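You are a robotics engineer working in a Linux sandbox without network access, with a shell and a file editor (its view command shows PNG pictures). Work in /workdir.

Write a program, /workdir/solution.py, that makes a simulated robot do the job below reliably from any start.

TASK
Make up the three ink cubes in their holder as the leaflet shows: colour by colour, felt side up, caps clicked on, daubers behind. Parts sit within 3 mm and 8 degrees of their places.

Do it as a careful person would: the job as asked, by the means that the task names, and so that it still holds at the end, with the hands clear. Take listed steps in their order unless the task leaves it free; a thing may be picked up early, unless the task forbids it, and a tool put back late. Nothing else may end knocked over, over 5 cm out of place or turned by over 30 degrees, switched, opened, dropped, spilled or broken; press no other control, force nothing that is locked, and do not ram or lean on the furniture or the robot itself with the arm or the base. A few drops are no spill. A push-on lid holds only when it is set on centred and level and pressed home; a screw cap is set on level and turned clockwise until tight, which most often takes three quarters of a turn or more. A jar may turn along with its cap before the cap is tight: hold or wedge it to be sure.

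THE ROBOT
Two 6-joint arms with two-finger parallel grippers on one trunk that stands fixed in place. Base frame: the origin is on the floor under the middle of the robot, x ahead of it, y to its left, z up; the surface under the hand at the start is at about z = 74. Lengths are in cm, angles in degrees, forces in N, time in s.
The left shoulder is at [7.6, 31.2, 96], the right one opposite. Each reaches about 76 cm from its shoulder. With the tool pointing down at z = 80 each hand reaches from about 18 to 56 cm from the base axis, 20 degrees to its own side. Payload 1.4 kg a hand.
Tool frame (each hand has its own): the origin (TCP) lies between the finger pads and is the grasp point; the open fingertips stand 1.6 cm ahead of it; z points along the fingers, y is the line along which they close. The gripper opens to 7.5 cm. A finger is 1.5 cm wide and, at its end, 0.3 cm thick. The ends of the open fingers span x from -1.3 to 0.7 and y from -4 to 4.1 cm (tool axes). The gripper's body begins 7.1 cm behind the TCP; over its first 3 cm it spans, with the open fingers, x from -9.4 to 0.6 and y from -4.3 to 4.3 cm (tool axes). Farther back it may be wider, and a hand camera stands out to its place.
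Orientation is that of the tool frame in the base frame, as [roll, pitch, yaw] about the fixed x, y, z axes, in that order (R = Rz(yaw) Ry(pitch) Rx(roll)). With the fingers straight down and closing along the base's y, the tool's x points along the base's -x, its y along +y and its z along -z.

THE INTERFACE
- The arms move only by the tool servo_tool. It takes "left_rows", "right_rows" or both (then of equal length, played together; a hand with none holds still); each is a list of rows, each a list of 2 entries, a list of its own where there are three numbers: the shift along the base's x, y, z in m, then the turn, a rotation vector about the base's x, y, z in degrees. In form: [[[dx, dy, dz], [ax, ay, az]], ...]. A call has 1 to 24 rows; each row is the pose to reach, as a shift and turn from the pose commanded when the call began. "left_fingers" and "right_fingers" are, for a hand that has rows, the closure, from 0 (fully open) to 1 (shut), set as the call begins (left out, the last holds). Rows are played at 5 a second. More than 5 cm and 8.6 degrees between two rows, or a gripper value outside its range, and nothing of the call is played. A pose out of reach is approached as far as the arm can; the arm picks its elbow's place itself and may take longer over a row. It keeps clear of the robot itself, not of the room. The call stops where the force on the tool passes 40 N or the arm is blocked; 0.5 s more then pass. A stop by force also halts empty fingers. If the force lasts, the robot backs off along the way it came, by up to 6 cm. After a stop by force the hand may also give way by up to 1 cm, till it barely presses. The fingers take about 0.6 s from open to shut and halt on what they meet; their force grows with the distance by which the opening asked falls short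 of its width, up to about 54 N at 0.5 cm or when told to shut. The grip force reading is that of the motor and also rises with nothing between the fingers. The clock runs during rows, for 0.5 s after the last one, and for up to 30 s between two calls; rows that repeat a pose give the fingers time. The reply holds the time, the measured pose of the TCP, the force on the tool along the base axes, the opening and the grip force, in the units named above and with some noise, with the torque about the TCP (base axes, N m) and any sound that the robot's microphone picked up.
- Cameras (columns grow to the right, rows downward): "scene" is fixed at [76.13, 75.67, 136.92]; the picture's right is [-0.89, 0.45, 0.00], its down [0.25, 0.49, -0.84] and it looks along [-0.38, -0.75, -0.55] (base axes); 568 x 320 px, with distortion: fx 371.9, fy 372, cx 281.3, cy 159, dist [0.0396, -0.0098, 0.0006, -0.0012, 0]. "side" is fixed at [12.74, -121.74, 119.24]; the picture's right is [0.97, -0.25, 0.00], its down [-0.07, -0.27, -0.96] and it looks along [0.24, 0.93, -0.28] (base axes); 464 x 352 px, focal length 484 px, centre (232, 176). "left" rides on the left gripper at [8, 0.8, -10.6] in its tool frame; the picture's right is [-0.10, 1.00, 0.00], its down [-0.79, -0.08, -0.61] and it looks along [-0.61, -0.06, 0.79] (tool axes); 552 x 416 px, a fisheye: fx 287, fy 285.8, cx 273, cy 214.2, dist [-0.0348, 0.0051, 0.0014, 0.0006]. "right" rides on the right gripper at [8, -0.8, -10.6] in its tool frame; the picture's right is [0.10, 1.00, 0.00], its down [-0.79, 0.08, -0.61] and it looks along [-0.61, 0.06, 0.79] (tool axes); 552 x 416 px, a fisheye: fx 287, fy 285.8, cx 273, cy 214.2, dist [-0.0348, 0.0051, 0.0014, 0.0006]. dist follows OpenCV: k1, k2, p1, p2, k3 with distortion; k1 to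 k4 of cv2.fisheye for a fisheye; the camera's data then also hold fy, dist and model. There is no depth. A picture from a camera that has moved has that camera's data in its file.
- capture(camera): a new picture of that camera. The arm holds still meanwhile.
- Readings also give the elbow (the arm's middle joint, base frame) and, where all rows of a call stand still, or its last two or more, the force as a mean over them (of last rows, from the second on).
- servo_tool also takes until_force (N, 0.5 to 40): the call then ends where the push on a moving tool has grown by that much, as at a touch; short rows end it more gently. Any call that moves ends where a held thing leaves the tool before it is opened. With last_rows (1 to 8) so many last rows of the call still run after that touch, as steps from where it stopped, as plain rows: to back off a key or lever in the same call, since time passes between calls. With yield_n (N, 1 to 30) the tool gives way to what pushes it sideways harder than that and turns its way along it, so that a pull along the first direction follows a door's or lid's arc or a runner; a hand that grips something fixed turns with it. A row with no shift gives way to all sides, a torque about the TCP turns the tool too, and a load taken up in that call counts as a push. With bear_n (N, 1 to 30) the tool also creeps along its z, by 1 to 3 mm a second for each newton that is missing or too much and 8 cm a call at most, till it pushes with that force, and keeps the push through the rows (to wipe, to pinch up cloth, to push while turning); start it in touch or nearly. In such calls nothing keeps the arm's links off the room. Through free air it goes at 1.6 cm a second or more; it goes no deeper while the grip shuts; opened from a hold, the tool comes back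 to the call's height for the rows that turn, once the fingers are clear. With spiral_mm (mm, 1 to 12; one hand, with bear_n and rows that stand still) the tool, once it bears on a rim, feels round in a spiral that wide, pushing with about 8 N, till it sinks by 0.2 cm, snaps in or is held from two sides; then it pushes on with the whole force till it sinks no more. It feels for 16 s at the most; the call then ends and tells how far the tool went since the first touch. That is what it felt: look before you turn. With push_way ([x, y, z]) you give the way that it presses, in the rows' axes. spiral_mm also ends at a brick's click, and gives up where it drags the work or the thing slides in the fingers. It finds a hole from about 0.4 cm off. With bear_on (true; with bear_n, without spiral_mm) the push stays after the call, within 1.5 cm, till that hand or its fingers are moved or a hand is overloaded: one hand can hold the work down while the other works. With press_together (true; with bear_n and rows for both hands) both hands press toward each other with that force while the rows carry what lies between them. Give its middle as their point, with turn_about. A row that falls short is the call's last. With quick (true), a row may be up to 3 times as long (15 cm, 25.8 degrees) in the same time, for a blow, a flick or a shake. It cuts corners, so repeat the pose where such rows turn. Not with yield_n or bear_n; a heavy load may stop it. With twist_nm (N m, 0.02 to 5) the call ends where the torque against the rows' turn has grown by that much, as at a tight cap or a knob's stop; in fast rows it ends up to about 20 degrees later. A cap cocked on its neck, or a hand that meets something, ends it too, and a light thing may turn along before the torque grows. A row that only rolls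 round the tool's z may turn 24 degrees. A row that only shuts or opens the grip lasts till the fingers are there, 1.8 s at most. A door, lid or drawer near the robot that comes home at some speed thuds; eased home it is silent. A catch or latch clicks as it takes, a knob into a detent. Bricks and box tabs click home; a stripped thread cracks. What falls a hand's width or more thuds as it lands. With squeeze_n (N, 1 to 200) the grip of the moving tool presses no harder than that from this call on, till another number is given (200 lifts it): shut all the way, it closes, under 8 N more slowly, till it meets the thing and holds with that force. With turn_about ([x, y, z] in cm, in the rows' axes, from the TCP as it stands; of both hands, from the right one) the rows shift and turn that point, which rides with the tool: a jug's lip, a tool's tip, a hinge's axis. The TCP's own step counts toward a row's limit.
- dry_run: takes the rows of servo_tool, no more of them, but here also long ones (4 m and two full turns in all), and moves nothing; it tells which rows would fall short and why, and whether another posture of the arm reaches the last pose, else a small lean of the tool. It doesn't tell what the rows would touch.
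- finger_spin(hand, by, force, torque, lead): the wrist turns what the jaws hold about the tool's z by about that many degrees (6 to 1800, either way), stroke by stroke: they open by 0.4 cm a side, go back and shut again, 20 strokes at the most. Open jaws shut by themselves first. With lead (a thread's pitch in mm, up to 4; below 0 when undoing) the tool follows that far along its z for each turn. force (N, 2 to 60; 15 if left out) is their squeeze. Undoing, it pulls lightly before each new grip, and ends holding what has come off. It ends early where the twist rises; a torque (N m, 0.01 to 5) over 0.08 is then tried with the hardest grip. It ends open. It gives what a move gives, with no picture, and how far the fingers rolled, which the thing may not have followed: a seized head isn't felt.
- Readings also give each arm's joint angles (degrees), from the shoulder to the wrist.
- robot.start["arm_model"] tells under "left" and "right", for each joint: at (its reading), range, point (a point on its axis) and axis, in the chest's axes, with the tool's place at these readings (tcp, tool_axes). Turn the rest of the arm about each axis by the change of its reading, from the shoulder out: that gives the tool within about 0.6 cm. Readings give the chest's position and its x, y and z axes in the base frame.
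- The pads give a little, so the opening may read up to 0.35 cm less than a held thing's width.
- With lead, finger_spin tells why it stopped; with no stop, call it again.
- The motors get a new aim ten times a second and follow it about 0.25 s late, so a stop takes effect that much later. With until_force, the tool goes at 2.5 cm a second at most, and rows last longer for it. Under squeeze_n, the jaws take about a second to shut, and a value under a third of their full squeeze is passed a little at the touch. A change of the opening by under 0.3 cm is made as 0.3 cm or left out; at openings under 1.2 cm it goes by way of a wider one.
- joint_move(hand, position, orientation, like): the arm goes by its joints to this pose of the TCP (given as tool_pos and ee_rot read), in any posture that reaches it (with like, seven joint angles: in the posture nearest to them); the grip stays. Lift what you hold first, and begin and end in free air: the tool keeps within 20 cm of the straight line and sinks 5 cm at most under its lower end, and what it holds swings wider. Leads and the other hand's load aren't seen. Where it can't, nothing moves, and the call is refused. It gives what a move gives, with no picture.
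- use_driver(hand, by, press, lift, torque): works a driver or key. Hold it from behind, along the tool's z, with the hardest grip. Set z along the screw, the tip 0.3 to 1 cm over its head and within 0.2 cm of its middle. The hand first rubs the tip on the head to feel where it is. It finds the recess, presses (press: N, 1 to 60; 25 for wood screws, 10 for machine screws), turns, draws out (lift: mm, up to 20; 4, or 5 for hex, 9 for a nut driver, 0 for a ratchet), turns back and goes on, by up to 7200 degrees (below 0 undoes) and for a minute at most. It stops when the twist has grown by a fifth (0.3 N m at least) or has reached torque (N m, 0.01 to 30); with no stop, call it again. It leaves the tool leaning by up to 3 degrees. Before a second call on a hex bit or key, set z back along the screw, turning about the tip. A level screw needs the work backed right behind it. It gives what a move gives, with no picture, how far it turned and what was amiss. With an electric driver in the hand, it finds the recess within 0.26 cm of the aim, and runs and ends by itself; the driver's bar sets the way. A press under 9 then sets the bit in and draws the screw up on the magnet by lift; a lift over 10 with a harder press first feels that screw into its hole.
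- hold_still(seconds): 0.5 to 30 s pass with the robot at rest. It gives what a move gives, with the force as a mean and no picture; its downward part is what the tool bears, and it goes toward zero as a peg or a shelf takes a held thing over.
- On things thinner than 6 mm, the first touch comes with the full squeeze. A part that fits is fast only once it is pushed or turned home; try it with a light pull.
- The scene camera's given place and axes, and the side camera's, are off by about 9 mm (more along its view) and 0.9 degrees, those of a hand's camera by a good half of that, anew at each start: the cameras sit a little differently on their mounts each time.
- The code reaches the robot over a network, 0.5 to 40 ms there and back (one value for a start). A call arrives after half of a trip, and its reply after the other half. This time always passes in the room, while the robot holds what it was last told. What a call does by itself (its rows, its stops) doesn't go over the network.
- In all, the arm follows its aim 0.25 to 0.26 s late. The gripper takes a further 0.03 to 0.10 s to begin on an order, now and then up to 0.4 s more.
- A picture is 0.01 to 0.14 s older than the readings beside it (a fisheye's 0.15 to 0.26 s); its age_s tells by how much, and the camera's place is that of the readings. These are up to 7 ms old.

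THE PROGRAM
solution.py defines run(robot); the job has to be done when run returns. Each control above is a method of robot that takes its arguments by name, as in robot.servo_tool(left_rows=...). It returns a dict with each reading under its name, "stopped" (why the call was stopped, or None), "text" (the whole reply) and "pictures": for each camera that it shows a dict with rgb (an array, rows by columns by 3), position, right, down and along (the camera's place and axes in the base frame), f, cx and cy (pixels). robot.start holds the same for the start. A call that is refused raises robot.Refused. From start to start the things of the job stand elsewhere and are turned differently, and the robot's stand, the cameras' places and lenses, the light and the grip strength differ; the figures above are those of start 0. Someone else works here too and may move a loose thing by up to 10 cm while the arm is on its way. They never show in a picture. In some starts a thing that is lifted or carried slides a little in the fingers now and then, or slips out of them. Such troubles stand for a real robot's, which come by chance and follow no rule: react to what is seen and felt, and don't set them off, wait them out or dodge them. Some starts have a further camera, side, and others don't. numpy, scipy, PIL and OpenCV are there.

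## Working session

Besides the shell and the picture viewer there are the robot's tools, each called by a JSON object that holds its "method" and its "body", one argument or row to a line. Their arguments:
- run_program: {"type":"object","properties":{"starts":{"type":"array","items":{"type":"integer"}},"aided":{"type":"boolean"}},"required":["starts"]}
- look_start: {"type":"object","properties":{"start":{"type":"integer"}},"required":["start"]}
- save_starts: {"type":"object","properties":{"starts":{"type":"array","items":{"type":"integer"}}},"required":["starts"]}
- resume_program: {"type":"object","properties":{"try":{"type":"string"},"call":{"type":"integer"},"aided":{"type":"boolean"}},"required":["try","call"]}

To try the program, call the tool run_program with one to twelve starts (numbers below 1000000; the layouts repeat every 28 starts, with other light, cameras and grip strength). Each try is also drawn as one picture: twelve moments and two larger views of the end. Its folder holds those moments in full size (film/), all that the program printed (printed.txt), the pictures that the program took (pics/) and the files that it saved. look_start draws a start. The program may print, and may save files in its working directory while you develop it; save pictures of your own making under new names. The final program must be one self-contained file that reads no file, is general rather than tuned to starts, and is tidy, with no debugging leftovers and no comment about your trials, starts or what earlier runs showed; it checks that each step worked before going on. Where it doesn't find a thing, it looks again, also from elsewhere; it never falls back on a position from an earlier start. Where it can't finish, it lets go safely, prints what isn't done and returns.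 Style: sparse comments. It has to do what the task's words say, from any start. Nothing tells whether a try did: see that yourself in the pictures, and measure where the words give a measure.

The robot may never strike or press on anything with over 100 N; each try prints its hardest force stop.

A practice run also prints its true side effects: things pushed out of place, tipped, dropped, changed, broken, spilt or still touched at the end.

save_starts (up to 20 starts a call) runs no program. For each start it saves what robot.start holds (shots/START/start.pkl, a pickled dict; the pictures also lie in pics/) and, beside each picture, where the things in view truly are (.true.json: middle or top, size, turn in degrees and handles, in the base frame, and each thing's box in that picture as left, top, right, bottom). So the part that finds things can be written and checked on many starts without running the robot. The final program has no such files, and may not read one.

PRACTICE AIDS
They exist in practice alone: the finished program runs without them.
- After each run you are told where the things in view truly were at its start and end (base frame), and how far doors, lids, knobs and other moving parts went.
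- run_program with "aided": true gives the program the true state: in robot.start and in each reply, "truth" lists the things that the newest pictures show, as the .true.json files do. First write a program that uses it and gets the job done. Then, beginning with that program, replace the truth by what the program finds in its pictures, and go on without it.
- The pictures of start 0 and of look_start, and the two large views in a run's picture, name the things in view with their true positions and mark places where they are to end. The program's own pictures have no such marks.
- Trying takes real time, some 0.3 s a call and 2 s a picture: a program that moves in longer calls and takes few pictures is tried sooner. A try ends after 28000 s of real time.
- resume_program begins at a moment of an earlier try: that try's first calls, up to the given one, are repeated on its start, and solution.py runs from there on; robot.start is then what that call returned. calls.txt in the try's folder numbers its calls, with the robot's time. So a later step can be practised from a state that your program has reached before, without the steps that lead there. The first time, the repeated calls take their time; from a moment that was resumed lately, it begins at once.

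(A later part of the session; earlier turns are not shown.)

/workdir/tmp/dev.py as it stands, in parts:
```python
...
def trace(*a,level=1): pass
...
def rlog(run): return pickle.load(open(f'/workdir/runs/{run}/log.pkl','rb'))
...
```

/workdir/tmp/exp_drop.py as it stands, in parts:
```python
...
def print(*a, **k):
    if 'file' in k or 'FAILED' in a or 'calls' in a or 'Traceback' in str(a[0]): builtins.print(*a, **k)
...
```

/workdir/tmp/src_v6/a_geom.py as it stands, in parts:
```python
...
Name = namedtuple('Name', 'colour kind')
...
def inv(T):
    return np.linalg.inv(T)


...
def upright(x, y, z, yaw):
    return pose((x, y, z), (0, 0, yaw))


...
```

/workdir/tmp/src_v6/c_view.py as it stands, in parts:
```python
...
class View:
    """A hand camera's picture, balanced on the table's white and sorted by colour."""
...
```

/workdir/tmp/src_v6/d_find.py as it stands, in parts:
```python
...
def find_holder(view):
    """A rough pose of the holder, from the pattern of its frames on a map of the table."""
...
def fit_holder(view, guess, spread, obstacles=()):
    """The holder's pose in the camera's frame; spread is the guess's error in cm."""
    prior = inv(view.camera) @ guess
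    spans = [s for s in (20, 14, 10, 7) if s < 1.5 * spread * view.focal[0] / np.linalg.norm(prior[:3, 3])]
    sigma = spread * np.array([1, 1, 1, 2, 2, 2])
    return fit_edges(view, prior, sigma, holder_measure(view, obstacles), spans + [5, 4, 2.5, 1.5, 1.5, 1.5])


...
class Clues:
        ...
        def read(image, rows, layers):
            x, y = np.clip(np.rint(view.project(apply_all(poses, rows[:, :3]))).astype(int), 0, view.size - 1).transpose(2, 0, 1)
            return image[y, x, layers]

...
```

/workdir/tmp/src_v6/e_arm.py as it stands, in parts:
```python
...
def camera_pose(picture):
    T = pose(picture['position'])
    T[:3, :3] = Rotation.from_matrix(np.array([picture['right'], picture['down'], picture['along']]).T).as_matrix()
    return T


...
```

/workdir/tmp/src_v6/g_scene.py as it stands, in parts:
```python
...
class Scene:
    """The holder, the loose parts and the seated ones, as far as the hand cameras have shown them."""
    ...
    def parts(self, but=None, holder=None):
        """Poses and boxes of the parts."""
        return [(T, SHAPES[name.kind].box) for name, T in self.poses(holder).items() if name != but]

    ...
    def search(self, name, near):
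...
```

View /workdir/runs/040_start85/film.png

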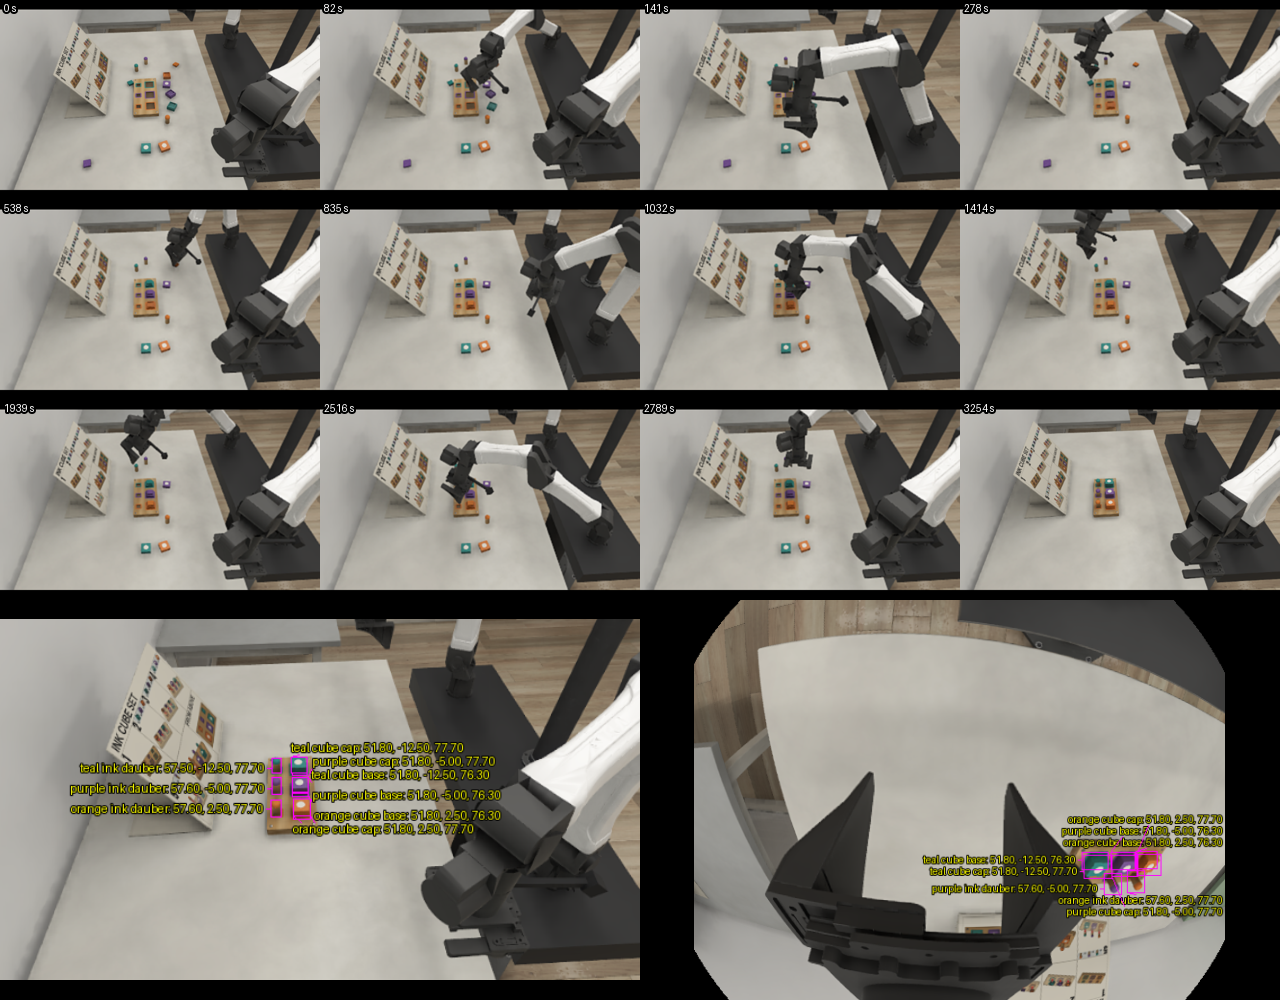

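```bash
cd /workdir; cat src/c_view.py src/d_find.py
```

```text
# ---------------------------------------------------------------- pictures

class View:
    """A hand camera's picture, balanced on the table's white and sorted by colour."""

    def __init__(self, picture, camera):
        self.camera = camera
        self.focal = np.array([picture['f'], picture['fy']])
        self.centre = np.array([picture['cx'], picture['cy']])
        self.dist = np.asarray(picture['dist'], float)
        rgb = picture['rgb'].astype(np.float32)
        self.size = np.array(rgb.shape[1::-1])
        x, y = np.meshgrid(np.arange(20, self.size[0] - 20, 5), np.arange(5, self.size[1], 5))
        spots = self.on_level(np.stack([x, y], -1), TABLE)
        tones = rgb[y, x][(abs(spots[..., 0] - 50) < 30) & (abs(spots[..., 1]) < 55)]
        tones = tones if len(tones) > 200 else rgb[y, x].reshape(-1, 3)
        tones = tones[tones.min(1) > 0.62 * tones.max(1)]
        rgb /= np.median(tones[tones.sum(1) >= np.percentile(tones.sum(1), 60)], 0)
        self.light = rgb ** 2.2
        hue, sat, value = cv2.split(cv2.cvtColor(cv2.GaussianBlur(rgb, (0, 0), 0.6), cv2.COLOR_RGB2HSV))
        chroma = sat * value
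        label = np.full(hue.shape, NONE, np.uint8)
        label[(sat < 0.2) & (value > 0.5)] = WHITE
        label[(hue >= 28.5) & (hue < 48) & (sat > 0.22) & (chroma > 0.08)] = WOOD
        label[(hue > 158) & (hue < 200) & (sat > 0.3) & (chroma > 0.07)] = 0
        label[(hue > 245) & (hue < 305) & (sat > 0.24) & (chroma > 0.07)] = 1
        label[(hue > 10) & (hue < 28.5) & (sat > np.where(hue < 23, 0.33, 0.45)) & (chroma > 0.15)] = 2
        dark = (label == NONE) & (value < 0.5) & (chroma < 0.1)
        dark = cv2.morphologyEx(dark.astype(np.uint8), cv2.MORPH_OPEN, np.ones((3, 3)))
        _, blobs, stats, _ = cv2.connectedComponentsWithStats(dark)
        large = stats[:, cv2.CC_STAT_AREA] > 1500
        large[0] = False
        label[large[blobs]] = GRIPPER
        self.label = label
        self.masked = cv2.dilate((label == GRIPPER).astype(np.uint8), np.ones((5, 5)))
        self.masked[[0, 1, 2, -3, -2, -1]] = self.masked[:, [0, 1, 2, -3, -2, -1]] = 1

    def project(self, points):
        """Pixels of points given in the camera's frame."""
        r = np.hypot(points[..., 0], points[..., 1]) + 1e-12
        angle = np.arctan2(r, points[..., 2])
        bent = angle * np.polyval(np.r_[self.dist[::-1], 1], angle ** 2)
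        return points[..., :2] * (bent / r)[..., None] * self.focal + self.centre

    def pixels(self, points):
        return self.project(apply(inv(self.camera), points))

    def rays(self, pixels):
        flat = (np.asarray(pixels, float) - self.centre) / self.focal
        bent = np.linalg.norm(flat, axis=-1) + 1e-12
        angle = bent
        for _ in range(5):
            angle = bent / np.polyval(np.r_[self.dist[::-1], 1], angle ** 2)
        return np.concatenate([flat * (np.sin(angle) / bent)[..., None], np.cos(angle)[..., None]], -1)

    def on_level(self, pixels, z):
        rays = self.rays(pixels) @ self.camera[:3, :3].T
        return self.camera[:3, 3] + rays * ((z - self.camera[2, 3]) / np.minimum(rays[..., 2], -1e-3))[..., None]

    def at(self, image, pixels):
        index = np.clip(np.rint(pixels).astype(int), 0, self.size - 1)
        return image[index[..., 1], index[..., 0]]

    def share(self, *labels):
        return cv2.GaussianBlur(np.isin(self.label, labels).astype(np.float32), (0, 0), 0.8)

    def normals(self, points, directions):
        """Pixels and picture normals of edge points given in the camera's frame."""
        pixels = self.project(points)
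        along = unit(self.project(points + 0.01 * directions) - pixels)
        return pixels, along[:, ::-1] * (1, -1)

    def profiles(self, image, pixels, normals, span):
        """The image's slope across each edge, in half-pixel steps."""
        steps = np.arange(-span - 2.5, span + 2.6, 0.5)
        lines = pixels[:, None] + steps[:, None] * normals[:, None]
        along = normals[:, None, ::-1] * (1, -1)
        values = np.mean([cv2.remap(image, (lines + k * along).astype(np.float32), None, cv2.INTER_CUBIC)
                          for k in (-1.5, -0.5, 0.5, 1.5)], 0)
        return steps[4:-4], values, 2 * ndimage.gaussian_filter1d(values, 1.3, axis=1, order=1)[:, 4:-4]

    def find_outline(self, share, pixels, normals, span):
        """Offsets at which a colour ends along the outward normals, and their weights."""
        steps, _, slope = self.profiles(share, pixels, normals, span)
        offsets, height = peaks(steps, -slope * (1 - 0.3 * abs(steps) / span))
        found = pixels + (offsets[:, None] + 1) * normals
        return offsets, ((height > 0.12) & (self.at(self.masked, found) == 0)).astype(float)

    def find_edges(self, pixels, normals, span):
        """Offsets of the sharpest change of any colour near the pixels, and their weights."""
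        steps, values, slope = self.profiles(self.light, pixels, normals, span)
        offsets, height = peaks(steps, np.linalg.norm(slope, axis=2))
        contrast = height / (np.linalg.norm(values, axis=2).mean(1) + 0.03)
        return offsets, np.clip((contrast - 0.04) / 0.2, 0, 1) * (self.at(self.masked, pixels) == 0)


def peaks(steps, curves):
    inner = curves[:, 1:-1]
    tops = np.where((inner >= curves[:, :-2]) & (inner >= curves[:, 2:]), inner, 0)
    rows, i = np.arange(len(curves)), tops.argmax(1) + 1
    a, b, c = curves[rows, i - 1], curves[rows, i], curves[rows, i + 1]
    return steps[i] + 0.5 * np.clip(0.5 * (c - a) / np.maximum(2 * b - a - c, 1e-9), -0.5, 0.5), tops.max(1)


def hull_of(view, T, cloud):
    pixels = view.project(apply(T, cloud)).astype(np.float32)
    order = cv2.convexHull(pixels, returnPoints=False)[:, 0]
    return cloud[order], pixels[order]


def outline(view, T, cloud, step=4.0):
    """Points and directions round the silhouette of a convex cloud; their picture normals face out."""
    hull, pixels = hull_of(view, T, cloud)
    sides = np.roll(hull, -1, 0) - hull
    lengths = np.linalg.norm(np.roll(pixels, -1, 0) - pixels, axis=1)
    ends = np.cumsum(lengths)
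    marks = np.linspace(0, ends[-1], int(np.clip(ends[-1] / step, 24, 90)), endpoint=False)
    i = np.searchsorted(ends, marks, side='right')
    return np.c_[hull[i] + sides[i] * (1 - (ends[i] - marks) / lengths[i])[:, None], unit(sides[i])]


def depth_in(view, T, cloud, points):
    hull = hull_of(view, T, cloud)[1]
    return np.array([cv2.pointPolygonTest(hull, p, True) for p in view.project(apply(T, points)).tolist()])


def silhouette(view, T, pieces):
    rows = []
    for piece in pieces:
        edges = outline(view, T, piece)
        for other in pieces:
            if other is not piece:
                edges = edges[depth_in(view, T, other, edges[:, :3]) < -0.7]
        rows.append(edges)
    return np.vstack(rows)


def facing_lines(T, shape):
    return shape.lines[((inv(T)[:3, 3] - shape.lines[:, :3]) * shape.lines[:, 6:]).sum(1) > 0, :6]


def visible_edges(view, T, shape):
    lines = facing_lines(T, shape)
    inside = depth_in(view, T, np.vstack(shape.pieces), lines[:, :3]) > 3.5
    return np.vstack([silhouette(view, T, shape.pieces), lines[inside]])


def all_lines(view, T, shape):
    return shape.lines[:, :6]


def hidden_by(view, points, obstacles):
    """Which points (camera's frame) lie behind the gripper or one of the (pose, box) pairs (base frame)."""
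    hidden = view.at(view.masked, view.project(points)) > 0
    for T, box in obstacles:
        back = inv(T) @ view.camera
        hidden |= blocked(apply(back, points), back[:3, 3], box, 0.1)
    return hidden


class Fit:
    """A pose in the camera's frame, how many edge points were found for it, and how many were sought."""

    def __init__(self, T, found=0, sought=1, information=None):
        self.T, self.found, self.sought, self.information = T, found, sought, information
        self.share = found / max(sought, 1)


def fit_edges(view, prior, sigma, measure, spans, start=None):
    """Move a pose (camera's frame) onto the picture's edges; sigma is the prior's spread in its own axes."""
    fit = Fit(prior if start is None else start)
    stiffness = 1 / np.asarray(sigma, float)
    for span in spans:
        points, targets, normals, weights, sought = measure(fit.T, span)
        if (weights > 0).sum() < 6:
            return Fit(fit.T, 0, sought)
        x = twist(inv(prior) @ fit.T)

        def misses(x):
            return ((view.project(apply(prior @ pose(x[:3], x[3:]), points)) - targets) * normals).sum(1)

        slopes = np.array([misses(x + 1e-3 * e) - misses(x) for e in np.eye(6)]).T * 1e3
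        for softness in (span / 2, span / 3, span / 5, span / 5):
            r = misses(x)
            w = weights / (1 + (r / softness) ** 2) / (0.35 * span) ** 2
            information = slopes.T @ (slopes * w[:, None])
            x = x - np.linalg.solve(information + np.diag(stiffness ** 2), slopes.T @ (w * r) + stiffness ** 2 * x)
        found = ((abs(misses(x)) < 0.45 * span) & (weights > 0)).sum()
        fit = Fit(prior @ pose(x[:3], x[3:]), found, sought, information)
    return fit


def part_measure(view, name, obstacles=(), sharp_edges=visible_edges):
    shape, label = SHAPES[name.kind], COLOURS.index(name.colour)
    share = view.share(label, WOOD) if name.kind == 'dauber' else view.share(label)

    def measure(T, span):
        coarse = span > 1.5
        edges = silhouette(view, T, shape.pieces) if coarse else sharp_edges(view, T, shape)
        points = apply(T, edges[:, :3])
        pixels, normals = view.normals(points, edges[:, 3:] @ T[:3, :3].T)
        offsets, weights = view.find_outline(share, pixels, normals, span) if coarse else view.find_edges(pixels, normals, span)
        seen = ~hidden_by(view, points, obstacles)
        return edges[:, :3], pixels + offsets[:, None] * normals, normals, weights * seen, seen.sum()

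    return measure


def holder_measure(view, obstacles=()):
    shares = [view.share(label) for label in range(3)]

    def measure(T, span):
        points = apply(T, FRAME_EDGES[:, :3])
        pixels, normals = view.normals(points, FRAME_EDGES[:, 3:6] @ T[:3, :3].T)
        width = ((view.project(points + FRAME * FRAME_EDGES[:, 6:] @ T[:3, :3].T) - pixels) * normals).sum(1)
        normals = normals * np.sign(width)[:, None]
        offsets, weights = np.zeros((2, len(points)))
        for label, share in enumerate(shares):
            own = FRAME_COLOURS == label
            if span > 1.5:
                offsets[own], weights[own] = view.find_outline(share, pixels[own], normals[own], span)
            else:
                offsets[own], weights[own] = view.find_edges(pixels[own], normals[own], span)
        seen = ~hidden_by(view, points, obstacles) & (abs(width) > (1.5 if span > 1.5 else 2.8))
        return FRAME_EDGES[:, :3], pixels + offsets[:, None] * normals, normals, weights * seen, seen.sum()

    return measure


# ---------------------------------------------------------------- finding things

# how many candidates go on, and how far they are shifted and turned at random
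FLAT_SEARCH = ((24, 0.8, 3), (8, 0.3, 4), (4, 0.15, 3), (3, 0.08, 2))
FREE_SEARCH = ((36, 0.7, 4), (36, 0.3, 9), (20, 0.25, 8), (16, 0.2, 8), (12, 0.15, 6), (10, 0.12, 4), (8, 0.08, 3), (6, 0.05, 2))


def find_holder(view):
    """A rough pose of the holder, from the pattern of its frames on a map of the table."""
    cell = 0.25
    x, y = np.meshgrid(np.arange(22, 80, cell), np.arange(-50, 50, cell), indexing='ij')
    pixels = view.pixels(np.stack([x, y, np.full(x.shape, HOLDER_TOP)], -1)).astype(np.float32)
    maps = [cv2.GaussianBlur(cv2.remap(view.share(label), pixels, None, cv2.INTER_LINEAR), (0, 0), 1.5)
            for label in range(4)]
    spots = np.stack(np.meshgrid(*[np.arange(-16, 16.1, cell)] * 2, indexing='ij'), -1)
    best = (-np.inf, None)
    for yaw in range(-24, 25, 6):
        for stretch in ((0.8, 0.9), (0.9, 0.95), (1, 1), (1.12, 1.06), (1.25, 1.12)):
            local = spots / stretch @ upright(0, 0, 0, yaw)[:2, :2]
            plate = ((local > PLATE[0, :2]) & (local < PLATE[1, :2])).all(-1)
            score = 0.3 * cv2.matchTemplate(maps[WOOD], (plate - 0.4 * ~plate).astype(np.float32), cv2.TM_CCORR) / plate.sum()
            for label, colour in enumerate(COLOURS):
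                rings = sum(abs(abs(local - (row, COLUMN[colour])).max(-1) - half - FRAME / 2) < FRAME / 2
                            for row, half in POCKETS).astype(np.float32)
                score += cv2.matchTemplate(maps[label], rings / rings.sum() - plate / np.float32(plate.sum()), cv2.TM_CCORR)
            i, j = np.unravel_index(score.argmax(), score.shape)
            best = max(best, (score[i, j], (x[i, j] + 16, y[i, j] + 16, HOLDER_TOP, yaw)))
    return upright(*best[1])


def fit_holder(view, guess, spread, obstacles=()):
    """The holder's pose in the camera's frame; spread is the guess's error in cm."""
    prior = inv(view.camera) @ guess
    spans = [s for s in (20, 14, 10, 7) if s < 1.5 * spread * view.focal[0] / np.linalg.norm(prior[:3, 3])]
    sigma = spread * np.array([1, 1, 1, 2, 2, 2])
    return fit_edges(view, prior, sigma, holder_measure(view, obstacles), spans + [5, 4, 2.5, 1.5, 1.5, 1.5])


def fit_part(view, name, guess, sigma, obstacles=(), spans=(8, 5, 3, 1.5, 1.5, 1.5), sharp_edges=visible_edges):
    """A part's fit, with its pose in the base frame."""
    fit = fit_edges(view, inv(view.camera) @ guess, sigma, part_measure(view, name, obstacles, sharp_edges), spans)
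    fit.T = view.camera @ fit.T
    return fit


def centroid(polygon):
    m = cv2.moments(polygon)
    return np.array([m['m10'], m['m01']]) / max(m['m00'], 1e-9)


def match_blob(view, blob, kind):
    """How well a part standing on the table explains a convex blob, and that part's pose."""
    cloud, back = SHAPES[kind].coloured, inv(view.camera)
    level = TABLE + SHAPES[kind].middle[2]
    middle, area = centroid(blob), cv2.contourArea(blob)
    place = aim = view.on_level(middle, level)

    def seen_at(yaw):
        return hull_of(view, back @ upright(*place[:2], TABLE, yaw), cloud)[1]

    def overlap(yaw):
        hull = seen_at(yaw)
        common = cv2.intersectConvexConvex((hull + middle - centroid(hull)).astype(np.float32), blob)[0]
        return common / (area + cv2.contourArea(hull) - common)

    if not 0.55 < area / max(cv2.contourArea(seen_at(0)), 1) < 1.6:
        return 0.0, None
    yaw = 0 if kind == 'dauber' else max(range(0, 90, 15), key=overlap)
    yaw = 0 if kind == 'dauber' else max(range(yaw - 9, yaw + 10, 3), key=overlap)
    place = 2 * aim - view.on_level(centroid(seen_at(yaw)), level)
    return overlap(yaw), upright(*place[:2], TABLE, yaw)


def marks_agree(view, T, kind):
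    """Caps have a white disc, daubers a wooden shaft; bases and felts have neither."""
    shape = SHAPES[kind]
    top = view.at(view.label, view.pixels(apply(T, circle_edges(0.5, shape.height)[:, :3])))
    if kind == 'dauber':
        shaft = view.pixels(apply(T, [(0, 0, z) for z in np.arange(0, 3, 0.2)]))
        shaft = view.at(view.label, shaft)
        return 0.8 + 0.2 * min(3 * np.mean(shaft == WOOD), 1)
    return 1 - 0.5 * abs(np.mean(top > 2) - (kind == 'cap'))


def sight_parts(view):
    """Yields name, pose and score of whatever looks like a part on the table."""
    for label, colour in enumerate(COLOURS):
        mask = cv2.morphologyEx((view.label == label).astype(np.uint8), cv2.MORPH_OPEN, np.ones((2, 2)), anchor=(0, 0))
        mask = np.roll(mask, (1, 1), (0, 1))
        for contour in cv2.findContours(mask, cv2.RETR_EXTERNAL, cv2.CHAIN_APPROX_NONE)[0]:
            points = contour[:, 0]
            if len(points) < 20 or view.at(view.masked, points).mean() > 0.08:
                continue
            blob = cv2.convexHull(np.vstack([points + 0.5 * n for n in AXES[:, :2]]).astype(np.float32))[:, 0]
            x, y, _ = view.on_level(centroid(blob), TABLE + 1)
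            if not (12 < x < 90 and abs(y) < 62):
                continue
            solidity = min(1.06 * cv2.contourArea(contour) / max(cv2.contourArea(cv2.convexHull(contour)), 1), 1)
            matches = [(*match_blob(view, blob, kind), kind) for kind in KINDS]
            matches = [(score * solidity * marks_agree(view, T, kind), kind, T) for score, T, kind in matches if score]
            if matches:
                score, kind, T = max(matches, key=lambda m: m[0])
                if score > 0.7:
                    yield Name(colour, kind), T, score


def find_tip(view, guess):
    """The pixel of a fingertip, which points up in the picture."""
    zoom, half = 4, 24
    shade = cv2.getRectSubPix(view.light.max(2), (2 * half + 1,) * 2, tuple(guess))
    dark = cv2.resize(shade, None, fx=zoom, fy=zoom, interpolation=cv2.INTER_CUBIC) < 0.45 * np.percentile(shade, 75)
    blobs, _ = ndimage.label(dark)
    root = np.bincount(blobs[-1], minlength=2)[1:].argmax() + 1
    y, x = np.nonzero(blobs == root)
    if len(y) == 0 or y.min() == 0:
        return None
    return guess - half + (np.array([x[y < y.min() + 2 * zoom].mean(), y.min() - 0.5]) + 0.5) / zoom - 0.5


def blobs_of(view, mask):
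    """A mask's numbered blobs, with their places just over the table and their areas there."""
    _, blobs, stats, middles = cv2.connectedComponentsWithStats(np.uint8(mask), connectivity=4)
    spots = view.on_level(np.nan_to_num(middles), TABLE + 1.5)
    pixel_sizes = np.linalg.norm(spots - view.camera[:3, 3], axis=1) / view.focal[0]
    return blobs, spots, stats[:, cv2.CC_STAT_AREA] * pixel_sizes ** 2


def white_patches(view):
    """Small white faces with sharp edges all round, like a felt's underside."""
    shade = np.log(cv2.GaussianBlur(view.light.min(2), (0, 0), 1) + 0.05)
    blobs, _, areas = blobs_of(view, (np.hypot(*np.gradient(shade)) < 0.03) & (view.label == WHITE))
    return cv2.dilate(np.uint8((areas > 2) & (areas < 10))[blobs], np.ones((5, 5))) > 0


def labels_of(name):
    """A part's colour, and that of its unpainted places."""
    return COLOURS.index(name.colour), WOOD if name.kind == 'dauber' else WHITE


class Clues:
    """What a picture says for or against a part in some pose; stray marks the pixels that nothing else explains."""

    def __init__(self, view, name, stray, obstacles):
        self.view, self.shape, self.obstacles = view, SHAPES[name.kind], obstacles
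        own = np.uint8(view.label == COLOURS.index(name.colour))
        light = cv2.GaussianBlur(view.light, (0, 0), 1)
        shade = light.sum(2) * cv2.erode(own, np.ones((3, 3)))
        filled = cv2.morphologyEx(shade, cv2.MORPH_CLOSE, np.ones((15, 15)))
        groove = (shade > 0) * np.clip(2 - 2.5 * shade / (filled + 1e-6), 0, 1)
        painted, plain = (np.select([view.label >= GRIPPER, view.label == label], [0.0, stray], -1.0)
                          for label in labels_of(name))
        self.finishes = cv2.GaussianBlur(np.dstack([painted - 2 * groove, plain, painted + 2 * groove - 0.34]), (0, 0), 1)
        self.density = cv2.GaussianBlur(np.float32(stray & (own | (name.kind == 'felt'))), (0, 0), 9)
        slopes = np.array(np.gradient(light, axis=(1, 0))) / (np.linalg.norm(light, axis=2, keepdims=True) + 0.03)
        angles = np.arange(8) * np.pi / 8
        contrast = np.dstack([np.linalg.norm(np.cos(a) * slopes[0] + np.sin(a) * slopes[1], axis=2) for a in angles])
        edges = np.clip((contrast - 2 * np.roll(contrast, 4, 2) - 0.015) / 0.06, 0, 1)
        self.edges = ndimage.gaussian_filter(edges, (1.2, 1.2, 0)) - 0.3

    def support(self, poses):
        """Scores from edges and colours for poses that lie near the first of them."""
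        view, shape = self.view, self.shape
        poses = inv(view.camera) @ poses
        T = poses[0]

        def seen(rows):
            return ~hidden_by(view, apply(T, rows[:, :3]), self.obstacles)

        def read(image, rows, layers):
            x, y = np.clip(np.rint(view.project(apply_all(poses, rows[:, :3]))).astype(int), 0, view.size - 1).transpose(2, 0, 1)
            return image[y, x, layers]

        edges = np.vstack([outline(view, T, np.vstack(shape.pieces)), facing_lines(T, shape)])
        edges = edges[seen(edges)]
        normals = view.normals(apply(T, edges[:, :3]), edges[:, 3:] @ T[:3, :3].T)[1]
        bins = np.rint(np.arctan2(normals[:, 1], normals[:, 0]) / np.pi * 8).astype(int) % 8
        weights = (unit(inv(T)[:3, 3] - shape.skin[:, :3]) * shape.skin[:, 6:]).sum(1)
        front = (weights > 0) & seen(shape.skin)
        return read(self.edges, edges, bins).sum(1) + read(self.finishes, shape.skin[front], shape.finish[front]) @ weights[front]


def fit_fallen(clues, kind, spot, holder, seat):
    """Score and pose of a part that rests any way up near a spot, by a random search that narrows.

    It is taken to lie flat on the table or the holder unless a slanted pose fits clearly better.
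    """
    shape, dice = SHAPES[kind], np.random.default_rng(0)

    def climb(T, clues, shift, turn):
        poses = np.tile(T, (200, 1, 1))
        poses[1:, :3, :3] = Rotation.from_rotvec(dice.normal(0, turn, (199, 3)), degrees=True).as_matrix() @ T[:3, :3]
        poses[1:, :3, 3] = apply(T, shape.middle) + dice.normal(0, shift, (199, 3)) - poses[1:, :3, :3] @ shape.middle
        points = apply_all(poses, shape.skin[::5, :3])
        sunk = np.maximum(ground(holder, points) - points[..., 2] - 0.3, 0).max(1)
        scores = np.mean([clue.support(poses) for clue in clues], 0) - 10 * sunk
        return scores.max(), poses[scores.argmax()]

    def narrow(poses, steps, free):
        for count, shift, turn in steps:
            fits = [climb(T, clues, shift * np.array([1, 1, free]), turn * np.array([free, free, 1])) for T in poses[:count]]
            poses = [T for _, T in sorted(fits, key=lambda fit: -fit[0])]
        return poses[:2 + free]

    def score(T):
        return np.mean([climb(climb(T, [clue], 0.1, 0)[1], [clue], 0.04, 0)[0] for clue in clues])

    grid = spot + box_points((-5, 5, 21), (-5, 5, 21), (-3, 4, 15))
    votes = np.prod([clue.view.at(clue.density, clue.view.pixels(grid)) + 0.02 for clue in clues], 0)
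    spot = grid[np.argmax(votes * (grid[:, 2] > TABLE) / (25 + ((grid - spot) ** 2).sum(1)))]
    rests = [(0, 0)] if kind == 'dauber' else [(tilt, yaw) for tilt in (0, 180) for yaw in range(0, 90, 15)]
    rests = [upright(*spot, yaw) @ pose(turn=(0, tilt, 0)) @ pose(-shape.middle)
             for tilt, yaw in rests + [(90, yaw) for yaw in range(0, 360, 15)]]
    slanted = narrow(rests, FREE_SEARCH, 1)
    if np.linalg.norm(shape.centre(seat) - spot) < 4:
        slanted += narrow([shifted(seat, 0.4 * UP)] * 16, FREE_SEARCH[2:], 1)
    found = [(0.9 * score(T), T) for T in slanted]
    for level in (TABLE, HOLDER_TOP) if distance_to(PLATE, apply(inv(holder), spot)) < 4 else (TABLE,):
        for up in (1, 0, -1):
            flat = [shifted(T, (level - shape.lowest(T)) * UP) for T in rests if round(T[2, 2]) == up]
            found += [(score(T), T) for T in narrow(flat, FLAT_SEARCH, 0)]
    trace('      fits', *('%.0f/%.0f' % (s, tilt_of(T)) for s, T in sorted(found, key=lambda fit: -fit[0])[:6]))  # dev
    return max(found, key=lambda fit: fit[0])
```

```bash
cd /workdir; for c in teal purple orange; do echo $c; grep -h "seated $c felt" runs/0[2-4]*/trace.txt | awk '{print $NF}' | sort -n | uniq -c | awk '{printf "%s:%s ",$2,$1}'; echo; done; grep -H "seated .* felt" runs/0[2-4]*/trace.txt | awk '$NF<0 || $(NF-2)>20' | cut -c1-120; cat tmp/same.py tmp/ff.py tmp/common.py
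```

```text
teal
-9:1 -8:1 -7:2 -6:2 -3:1 -2:1 -1:3 -0.42]:1 -0.14]:1 -0:2 0:4 1:12 2:4 3:12 4:11 5:8 6:4 7:5 8:1 9:1 
purple
-8:2 -7:6 -6:1 -5:3 -4:3 -3:1 -2:2 -1:3 -0:2 0:1 0.03]:1 0.28]:1 1:7 2:6 3:14 4:10 5:3 6:9 7:5 
orange
-19:1 -14:2 -9:1 -8:2 -7:4 -6:14 -5:8 -4:4 -3:13 -2:12 -1:7 -0:1 0:3 0.21]:1 0.33]:1 1:6 2:3 3:2 4:3 5:3 6:1 7:1 
runs/027_start11/trace.txt:  403    seated teal felt 35 47 0.74 [-0.02 -0.05  0.04  0.31 -0.38 -0.14]
runs/027_start18/trace.txt:  375    seated teal felt 36 42 0.86 [ 0.03 -0.02  0.01  0.22 -0.16 -0.42]
runs/028_start21/trace.txt:  321    seated orange felt white 0 filled -14
runs/028_start21/trace.txt:  347    seated orange felt white 0 filled -14
runs/028_start5/trace.txt:  201    seated purple felt white 0 filled -1
runs/028_start5/trace.txt:  235    seated orange felt white 0 filled -1
runs/028_start6/trace.txt:  261    seated orange felt white 0 filled -3
runs/028_start7/trace.txt:  356    seated orange felt white 0 filled -2
runs/028_start9/trace.txt:  190    seated purple felt white 0 filled -4
runs/028_start9/trace.txt:  218    seated orange felt white 0 filled -3
runs/029_start14/trace.txt:  610    seated orange felt white 0 filled -3
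runs/029_start25/trace.txt:  342    seated teal felt white 108 filled -8
runs/029_start4/trace.txt:  346    seated teal felt white 279 filled -9
runs/030_start14/trace.txt:  221    seated teal felt white 0 filled -1
runs/030_start14/trace.txt:  245    seated purple felt white 0 filled -8
runs/030_start14/trace.txt:  301    seated orange felt white 0 filled -19
runs/030_start14/trace.txt:  356    seated orange felt white 0 filled -3
runs/030_start21/trace.txt:  833    seated orange felt white 0 filled -2
runs/030_start24/trace.txt:  194    seated purple felt white 0 filled -7
runs/030_start24/trace.txt:  254    seated orange felt white 0 filled -9
runs/030_start25/trace.txt:  298    seated orange felt white 0 filled -5
runs/030_start4/trace.txt:  256    seated purple felt white 0 filled -6
runs/030_start4/trace.txt:  284    seated purple felt white 0 filled -1
runs/030_start4/trace.txt:  313    seated orange felt white 0 filled -7
runs/030_start4/trace.txt:  341    seated orange felt white 0 filled -1
runs/031_start16/trace.txt:  263    seated purple felt white 0 filled -5
runs/031_start24/trace.txt:  265    seated purple felt white 0 filled -4
runs/031_start4/trace.txt:  278    seated purple felt white 0 filled -5
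runs/031_start4/trace.txt:  301    seated orange felt white 0 filled -6
runs/032_start10/trace.txt:  214    seated purple felt white 0 filled -4
runs/032_start13/trace.txt:  391    seated orange felt white 0 filled -3
runs/032_start2/trace.txt:  326    seated orange felt white 0 filled -3
runs/032_start8/trace.txt:  282    seated orange felt white 0 filled -3
runs/033_start40/trace.txt:  244    seated teal felt white 0 filled -6
runs/033_start40/trace.txt:  298    seated purple felt white 0 filled -2
runs/033_start40/trace.txt:  323    seated orange felt white 0 filled -3
runs/033_start41/trace.txt:  264    seated orange felt white 0 filled -2
runs/033_start42/trace.txt:  164    seated teal felt white 0 filled -7
runs/033_start42/trace.txt:  215    seated purple felt white 0 filled -2
runs/033_start42/trace.txt:  245    seated orange felt white 0 filled -1
runs/033_start43/trace.txt:  185    seated teal felt white 0 filled -1
runs/033_start43/trace.txt:  237    seated orange felt white 0 filled -2
runs/033_start44/trace.txt:  271    seated purple felt white 0 filled -7
runs/033_start45/trace.txt:  226    seated orange felt white 0 filled -5
runs/033_start46/trace.txt:  258    seated orange felt white 0 filled -2
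runs/033_start47/trace.txt:  242    seated orange felt white 0 filled -6
runs/033_start48/trace.txt:  296    seated purple felt white 0 filled -7
runs/033_start48/trace.txt:  323    seated purple felt white 0 filled -3
runs/033_start48/trace.txt:  437    seated orange felt white 0 filled -4
runs/033_start49/trace.txt:  356    seated orange felt white 0 filled -6
runs/034_start50/trace.txt:  242    seated purple felt white 0 filled -7
runs/034_start50/trace.txt:  292    seated orange felt white 0 filled -1
runs/034_start52/trace.txt:  242    seated orange felt white 0 filled -5
runs/034_start53/trace.txt:  279    seated orange felt white 0 filled -4
runs/034_start54/trace.txt:  185    seated teal felt white 0 filled -7
runs/034_start54/trace.txt:  272    seated orange felt white 0 filled -2
runs/034_start56/trace.txt:  264    seated orange felt white 0 filled -3
runs/034_start57/trace.txt:  330    seated orange felt white 0 filled -7
runs/034_start57/trace.txt:  363    seated orange felt white 0 filled -6
runs/034_start57/trace.txt:  422    seated orange felt white 0 filled -5
runs/034_start58/trace.txt:  264    seated orange felt white 0 filled -3
runs/036_start49/trace.txt:  783    seated orange felt white 0 filled -7
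runs/036_start57/trace.txt:  277    seated teal felt white 0 filled -2
runs/036_start57/trace.txt:  558    seated orange felt white 0 filled -5
runs/036_start57/trace.txt:  591    seated orange felt white 0 filled -5
runs/036_start58/trace.txt:  766    seated orange felt white 0 filled -1
runs/036_start62/trace.txt:  544    seated orange felt white 0 filled -3
runs/036_start68/trace.txt:  847    seated orange felt white 0 filled -2
runs/037_start69/trace.txt:  273    seated orange felt white 0 filled -2
runs/037_start70/trace.txt:  210    seated teal felt white 0 filled -1
runs/037_start70/trace.txt:  240    seated purple felt white 0 filled -7
runs/037_start70/trace.txt:  291    seated orange felt white 0 filled -2
runs/037_start71/trace.txt:  179    seated teal felt white 0 filled -3
runs/037_start71/trace.txt:  224    seated orange felt white 0 filled -3
runs/037_start72/trace.txt:  282    seated purple felt white 0 filled -5
runs/037_start73/trace.txt:  247    seated orange felt white 0 filled -2
runs/037_start74/trace.txt:  274    seated orange felt white 0 filled -4
runs/037_start75/trace.txt:  231    seated purple felt white 0 filled -8
runs/037_start75/trace.txt:  288    seated orange felt white 0 filled -6
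runs/037_start75/trace.txt:  332    seated orange felt white 0 filled -2
runs/037_start76/trace.txt:  362    seated orange felt white 0 filled -1
runs/037_start77/trace.txt:  341    seated orange felt white 0 filled -7
runs/037_start77/trace.txt:  355    seated orange felt white 0 filled -2
runs/037_start78/trace.txt:  221    seated purple felt white 0 filled -7
runs/037_start78/trace.txt:  271    seated orange felt white 0 filled -3
runs/038_start45/trace.txt:  232    seated orange felt white 0 filled -4
runs/038_start63/trace.txt:  367    seated orange felt white 0 filled -1
runs/038_start74/trace.txt:  263    seated orange felt white 0 filled -5
runs/038_start77/trace.txt:  322    seated orange felt white 0 filled -8
runs/040_start83/trace.txt:  256    seated purple felt white 0 filled -1
runs/040_start85/trace.txt:  174    seated teal felt white 0 filled -6
runs/040_start85/trace.txt:  307    seated orange felt white 0 filled -6
runs/040_start85/trace.txt:  335    seated orange felt white 0 filled -6
runs/040_start85/trace.txt:  507    seated orange felt white 0 filled -6
runs/040_start85/trace.txt:  564    seated orange felt white 0 filled -6
runs/040_start85/trace.txt:  697    seated orange felt white 0 filled -6
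runs/040_start85/trace.txt:  754    seated orange felt white 0 filled -8
runs/040_start85/trace.txt:  918    seated orange felt white 0 filled -6
runs/040_start85/trace.txt:  975    seated orange felt white 0 filled -6
runs/040_start85/trace.txt: 1098    seated orange felt white 0 filled -6
runs/040_start85/trace.txt: 1155    seated orange felt white 0 filled -6
runs/040_start85/trace.txt: 1295    seated orange felt white 0 filled -5
import sys,pickle,numpy as np
G={}; exec(compile(open('/workdir/solution.py').read(),'solution','exec'),G)
for run in sys.argv[1:]:
    L=pickle.load(open(f'/workdir/runs/{run}/log.pkl','rb'))
    class Fake:
        start=L[0][2]; i=0; worst=0
        class Refused(Exception): pass
        def __getattr__(s,n):
            def f(**k):
                Fake.i+=1; m,kk,r=L[Fake.i]; assert m==n and set(k)==set(kk),(Fake.i,n)
                for key in k:
                    if key!='camera': Fake.worst=max(Fake.worst,float(np.abs(np.array(k[key])-np.array(kk[key])).max()))
                return r
            return f
    G['run'](Fake()); print(run,'calls',Fake.i,'of',len(L)-1,'largest difference',Fake.worst)
# ff.py "k=v;..." [filter expr] : evaluate fit_fallen on ds.pkl
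from dev import *
import multiprocessing as mp, time
cv2.setNumThreads(1)
D=pickle.load(open('ds.pkl','rb'))
def setup(d):
    sc=Scene([]); sc.holder=sc.plate=d['holder']; sc.loose={Name(*k):v for k,v in d['loose'].items()}; sc.seated={Name(*k) for k in d['seated']}
    name=Name(*d['name']); views=[View(p,c) for p,c in d['pics']]
    obstacles = sc.obstacles(name) + [(pose((50, 0, TABLE)), block(90, -10, -0.4))]
    return sc,name,[Clues(v,name,sc.stray(v,name),obstacles) for v in views]
def one(k):
    d=D[k]; sc,name,clues=setup(d); t0=time.process_time(); S=sc.seat(name); del TR[:]
    s,T=fit_fallen(clues,name.kind,d['spot'],sc.holder,S)
    if np.linalg.norm((d['spot']-S[:3,3])[:2])<4 and sc.seated_height(name,[c.view for c in clues])<PROUD: s,T=99,S
    return k,s,T,SHAPES[name.kind].centre(T),T is S,' '.join(TR[::-1]),time.process_time()-t0
TR=[]
import dev
dev.trace=lambda *a,**k: TR.append(' '.join(map(str,a[1:])))
if __name__=='__main__':
    ks=[k for k,d in enumerate(D) if d['truth'] and (len(sys.argv)<2 or eval(sys.argv[1],dict(d=d,k=k,kind=d['name'][1],t=d['truth'])))]
    R=mp.Pool(2).map(one,ks); pickle.dump(R,open('ff.pkl','wb')); bad=0; good={k:[] for k in KINDS}
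    for k,s,T,c,seat,fs,dt in R:
        d=D[k]; t=d['truth']; e=c-t['centre']; miss=np.linalg.norm((np.array(t['centre'])-d['spot'])[:2])>5; kind=d['name'][1]
        S=SHAPES[kind].centre(d['holder']@pose((DAUBER_ROW*(kind=='dauber'),COLUMN[d['name'][0]],SEAT_LEVEL[kind]))); inseat=t['tilt']<3 and abs(S[2]-t['centre'][2])<.25 and np.linalg.norm(S-t['centre'])<.8
        dy=wrap(yaw_of(T)-t['yaw'],90) if t['tilt']<45 and kind!='dauber' else 0
        ok=np.linalg.norm(e[:2])<0.7 and abs(e[2])<0.65 and abs(tilt_of(T)-t['tilt'])<13 and abs(dy)<8 and seat==inseat and s>FOUND[kind]
        if ok and not seat: good[kind].append(round(s))
        if not ok or seat:
            bad+=not ok and not (miss and s<FOUND[kind])
            print(k,kind,'MISS'*int(miss),'BAD'*int(not ok),'inseat'*int(inseat),'tilt',t['tilt'],'z',t['centre'][2],'err',np.round(e,1),'dy %.0f'%dy,fs[:60])
    print('bad',bad,'of',len(R),'time %.1f'%np.mean([r[-1] for r in R]),{k:sorted(v)[:6] for k,v in good.items()})
import pickle,json,glob,numpy as np,cv2
from scipy.spatial.transform import Rotation as Rot
np.set_printoptions(precision=2,suppress=True,linewidth=170)
def load(s): return pickle.load(open(f'/workdir/shots/{s}/start.pkl','rb'))
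def truth(s):
    th={}
    for f in glob.glob(f'/workdir/shots/{s}/pics/*.true.json'):
        for t in json.load(open(f))['things']: th[t['name']]=t
    return th
class Cam:
    def __init__(s,pic):
        s.p=np.array(pic['position'],float); R=np.array([pic['right'],pic['down'],pic['along']]).T
        u,_,v=np.linalg.svd(R); s.R=u@v
        s.f=np.array([pic['f'],pic.get('fy',pic['f'])]); s.c=np.array([pic['cx'],pic['cy']]); s.model=pic.get('model'); s.k=np.array(pic.get('dist',[0]*5),float); s.rgb=pic.get('rgb')
    def proj(s,P):
        X=(np.asarray(P,float)-s.p)@s.R
        return s.projc(X)
    def projc(s,X):
        if s.model=='fisheye':
            r=np.hypot(X[...,0],X[...,1])+1e-12; t=np.arctan2(r,X[...,2]); t2=t*t; k=s.k
            d=t*(1+t2*(k[0]+t2*(k[1]+t2*(k[2]+t2*k[3]))))
            return X[...,:2]*(d/r)[...,None]*s.f+s.c
        x,y=X[...,0]/X[...,2],X[...,1]/X[...,2]; r2=x*x+y*y; k=s.k; g=1+r2*(k[0]+r2*(k[1]+r2*k[4]))
        return np.stack([x*g+2*k[2]*x*y+k[3]*(r2+2*x*x),y*g+k[2]*(r2+2*y*y)+2*k[3]*x*y],-1)*s.f+s.c
def rect(cam,z,x0,x1,y0,y1,res=20):
    xs=np.arange(x1,x0,-1/res); ys=np.arange(y1,y0,-1/res)
    X,Y=np.meshgrid(xs,ys,indexing='ij'); uv=cam.proj(np.stack([X,Y,X*0+z],-1)).astype(np.float32)
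    return cv2.remap(cam.rgb,uv[...,0],uv[...,1],cv2.INTER_CUBIC)
```

```bash
cd /workdir/tmp; cat dev.py; cat ../src/a_geom.py; ls ../runs/*/log.pkl | wc -l; du -sh ../runs; nproc; free -g; df -h /workdir | tail -1
```

```text
import glob,sys,pickle,json
_src=''.join(open(f).read() for f in sorted(glob.glob('/workdir/src/[a-z]_*.py')))
exec(compile(_src,'sol','exec'))
def trace(*a,level=1): pass
np.set_printoptions(precision=2,suppress=True,linewidth=170)
from common import load,truth
def campose(p):
    T=np.eye(4); u,_,v=np.linalg.svd(np.array([p['right'],p['down'],p['along']]).T); T[:3,:3]=u@v; T[:3,3]=p['position']; return T
def tkey(n):
    w=n.split(); return Name(w[0],{'base':'base','insert':'felt','cap':'cap','dauber':'dauber'}.get(w[-1]))
def tpose(t): return upright(t['centre'][0],t['centre'][1],t['foot_top_z'][0],t['yaw'])
def showlab(v):
    return np.array([[0,160,160],[160,60,200],[255,110,0],[150,120,60],[255,255,255],[40,40,40],[128,128,128]],np.uint8)[v.label]
def disp(v): return (np.clip(v.light**(1/2.2)*.85,0,1)*255).astype(np.uint8)
def crop_fit(v,T,measure,half=60,z=3,span=1.5,centre=(0,0,1)):
    pts,tg,n,w,_=measure(T,span); px=v.project(apply(T,pts)); c=np.rint(v.project(apply(T,[centre]))[0])
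    M=np.array([[-z,0,(c[0]+half)*z],[0,-z,(c[1]+half)*z]],float); im=cv2.warpAffine(disp(v),M,(2*half*z,2*half*z),flags=cv2.INTER_CUBIC)
    for p,t,ww in zip(px,tg,w):
        cv2.circle(im,tuple(np.rint((M[:,:2]@p+M[:,2])*16).astype(int)),16,(0,255,0) if ww>0 and np.linalg.norm(p-t)<.45*span else (255,0,0) if ww>0 else (0,0,255),-1,cv2.LINE_AA,4)
    return im
def tile(ims,cols,out):
    H=max(i.shape[0] for i in ims); W=max(i.shape[1] for i in ims); ims=[cv2.copyMakeBorder(i,0,H-i.shape[0],0,W-i.shape[1],0) for i in ims]
    while len(ims)%cols: ims.append(ims[0]*0)
    cv2.imwrite(out,np.vstack([np.hstack(ims[i:i+cols]) for i in range(0,len(ims),cols)])[:,:,::-1])
def rlog(run): return pickle.load(open(f'/workdir/runs/{run}/log.pkl','rb'))
def rpose(r,h):
    T=pose(r[h+'_tool_pos']); T[:3,:3]=Rotation.from_euler('xyz',r[h+'_ee_rot'],degrees=True).as_matrix(); return T
def moves(L):
    cmd={h:rpose(L[0][2],h) for h in SIDE}; prev=L[0][2]
    for i,(n,k,r) in enumerate(L):
        if n!='servo_tool': continue
        for h in SIDE:
            if h+'_rows' in k:
                d,a=k[h+'_rows'][-1]; c0=cmd[h]; c=pose(turn=a)@c0; c[:3,3]=c0[:3,3]+np.array(d)*100; cmd[h]=c
                if r['stopped'] or 'bear_n' in k: cmd[h]=rpose(r,h)
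                yield i,h,k,c0,c,prev,r
        prev=r
def fits(run): return pickle.load(open(f'/workdir/runs/{run}/fits.pkl','rb'))
def fview(L,f): return View(L[f['i']][2]['pictures'][f['hand']],f['camera'])
"""Make up three ink cubes in their holder: bases, felts, caps, then daubers.

Lengths are in cm, angles in degrees, poses are 4 x 4 matrices in the base frame.
"""
from collections import namedtuple

import cv2
import numpy as np
from scipy import ndimage
from scipy.optimize import least_squares
from scipy.spatial.transform import Rotation

TABLE = 74.0
COLOURS = ('teal', 'purple', 'orange')
WOOD, WHITE, GRIPPER, NONE = 3, 4, 5, 6
KINDS = ('base', 'felt', 'cap', 'dauber')
SIDE = {'left': 1, 'right': -1}
UP = np.array([0.0, 0.0, 1.0])

Name = namedtuple('Name', 'colour kind')


class Trouble(Exception):
    """A step didn't work; the job goes on from the state that is then found."""


# ---------------------------------------------------------------- poses

def pose(position=(0, 0, 0), turn=(0, 0, 0)):
    T = np.eye(4)
    T[:3, :3] = cv2.Rodrigues(np.radians(np.asarray(turn, float)))[0]
    T[:3, 3] = position
    return T


def inv(T):
    return np.linalg.inv(T)


def apply(T, points):
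    return np.asarray(points, float) @ T[:3, :3].T + T[:3, 3]


def apply_all(poses, points):
    return points @ poses[:, :3, :3].transpose(0, 2, 1) + poses[:, None, :3, 3]


def turn_of(T):
    return Rotation.from_matrix(T[:3, :3]).as_rotvec(degrees=True)


def twist(T):
    return np.r_[T[:3, 3], turn_of(T)]


def shifted(T, shift):
    return pose(shift) @ T


def upright(x, y, z, yaw):
    return pose((x, y, z), (0, 0, yaw))


def yaw_of(T):
    return np.degrees(np.arctan2(T[1, 0] - T[0, 1], T[0, 0] + T[1, 1]))


def tilt_of(T):
    return np.degrees(np.arccos(np.clip(T[2, 2], -1, 1)))


def pitch_of(tool):
    return np.degrees(np.arctan2(-tool[2, 0], -tool[2, 2]))


def unit(v):
    return v / (np.linalg.norm(v, axis=-1, keepdims=True) + 1e-12)


def hand_pose(position, yaw, pitch):
    """Tool pose with a level closing line; pitch leans the fingers away from the camera's side."""
    return upright(*position, yaw) @ pose(turn=(0, 180 - pitch, 0))
127
18G	../runs
2
               total        used        free      shared  buff/cache   available
Mem:               3           0           3           0           0           3
Swap:              0           0           0
/dev/vda        252G   21G   62G  25% /
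```

```bash
cd /workdir/tmp; cat > fs.py <<'EOF'
# build the set of empty / filled base views
from dev import *
import re,os,multiprocessing as mp
cv2.setNumThreads(1)
def one(f):
    run=f.split('/')[-2]; lines=open(f).read().split('\n'); out=[]
    sv=[l for l in lines if ' survey [' in l]
    if not sv or not os.path.exists(f.replace('trace.txt','log.pkl')): return []
    v=np.array(re.search(r'\[(.*?)\]',sv[0])[1].split(),float); H=upright(*v[:3],v[5])
    L=rlog(run); seated=set()
    for j,l in enumerate(lines):
        m=re.match(r'.\s*(\d+)\s+seated (teal|purple|orange) (base|felt) (.*)',l)
        if not m: continue
        i=int(m[1]); name=Name(m[2],m[3]); seated.add(name)
        multi=not any(' sunk ' in x for x in lines[max(j-8,0):j])
        idx=[k for k in range(i,max(i-14,0),-1) if L[k][0]=='capture'][:3 if multi else 1]
        for k in idx:
            hand=L[k][1]['camera']; p=L[k][2]['pictures'][hand]
            sc=Scene([]); sc.holder=sc.plate=H; sc.seated=set(seated)
            view=View(p,camera_pose(p))
            fit=max((fit_holder(view,g,s,sc.parts(holder=g)) for g,s in ((H,2.0),(find_holder(view),1.0))),key=lambda f:f.found*2-f.sought)
            view.camera=H@inv(fit.T); fit=fit_holder(view,H,0.4,sc.parts()); cam=H@inv(fit.T)
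            if fit.found<35 or fit.share<0.7: continue
            out.append(dict(run=run,i=k,name=tuple(name),multi=multi,line=m[4],pic=p,camera=cam,holder=H,seated={tuple(n) for n in seated}))
    return out
if __name__=='__main__':
    fs=[f for f in sorted(glob.glob('/workdir/runs/0*/trace.txt')) if int(f.split('/')[-2][:3])>=28]
    D=sum(mp.Pool(2).map(one,fs,1),[]); pickle.dump(D,open('fs.pkl','wb')); print(len(fs),len(D),sum(d['name'][1]=='felt' for d in D))
EOF
time python fs.py; grep -n "SEAT_LEVEL\b.*=\|ENTRY_LEVEL.*=\|GRIP_LEVEL.*=" ../src/f_plan.py
```

```text
66 692 348
5:GRIP_LEVEL = {'base': 1.0, 'felt': 0.95, 'cap': 0.65, 'dauber': 2.6}
6:SEAT_LEVEL = {'base': -0.75, 'felt': 0.65, 'cap': 0.9, 'dauber': -0.7}
7:ENTRY_LEVEL = {'base': 0.0, 'felt': 1.35, 'cap': 1.35, 'dauber': 0.0}
real	3m20.197s
user	6m10.405s
sys	0m5.663s
```

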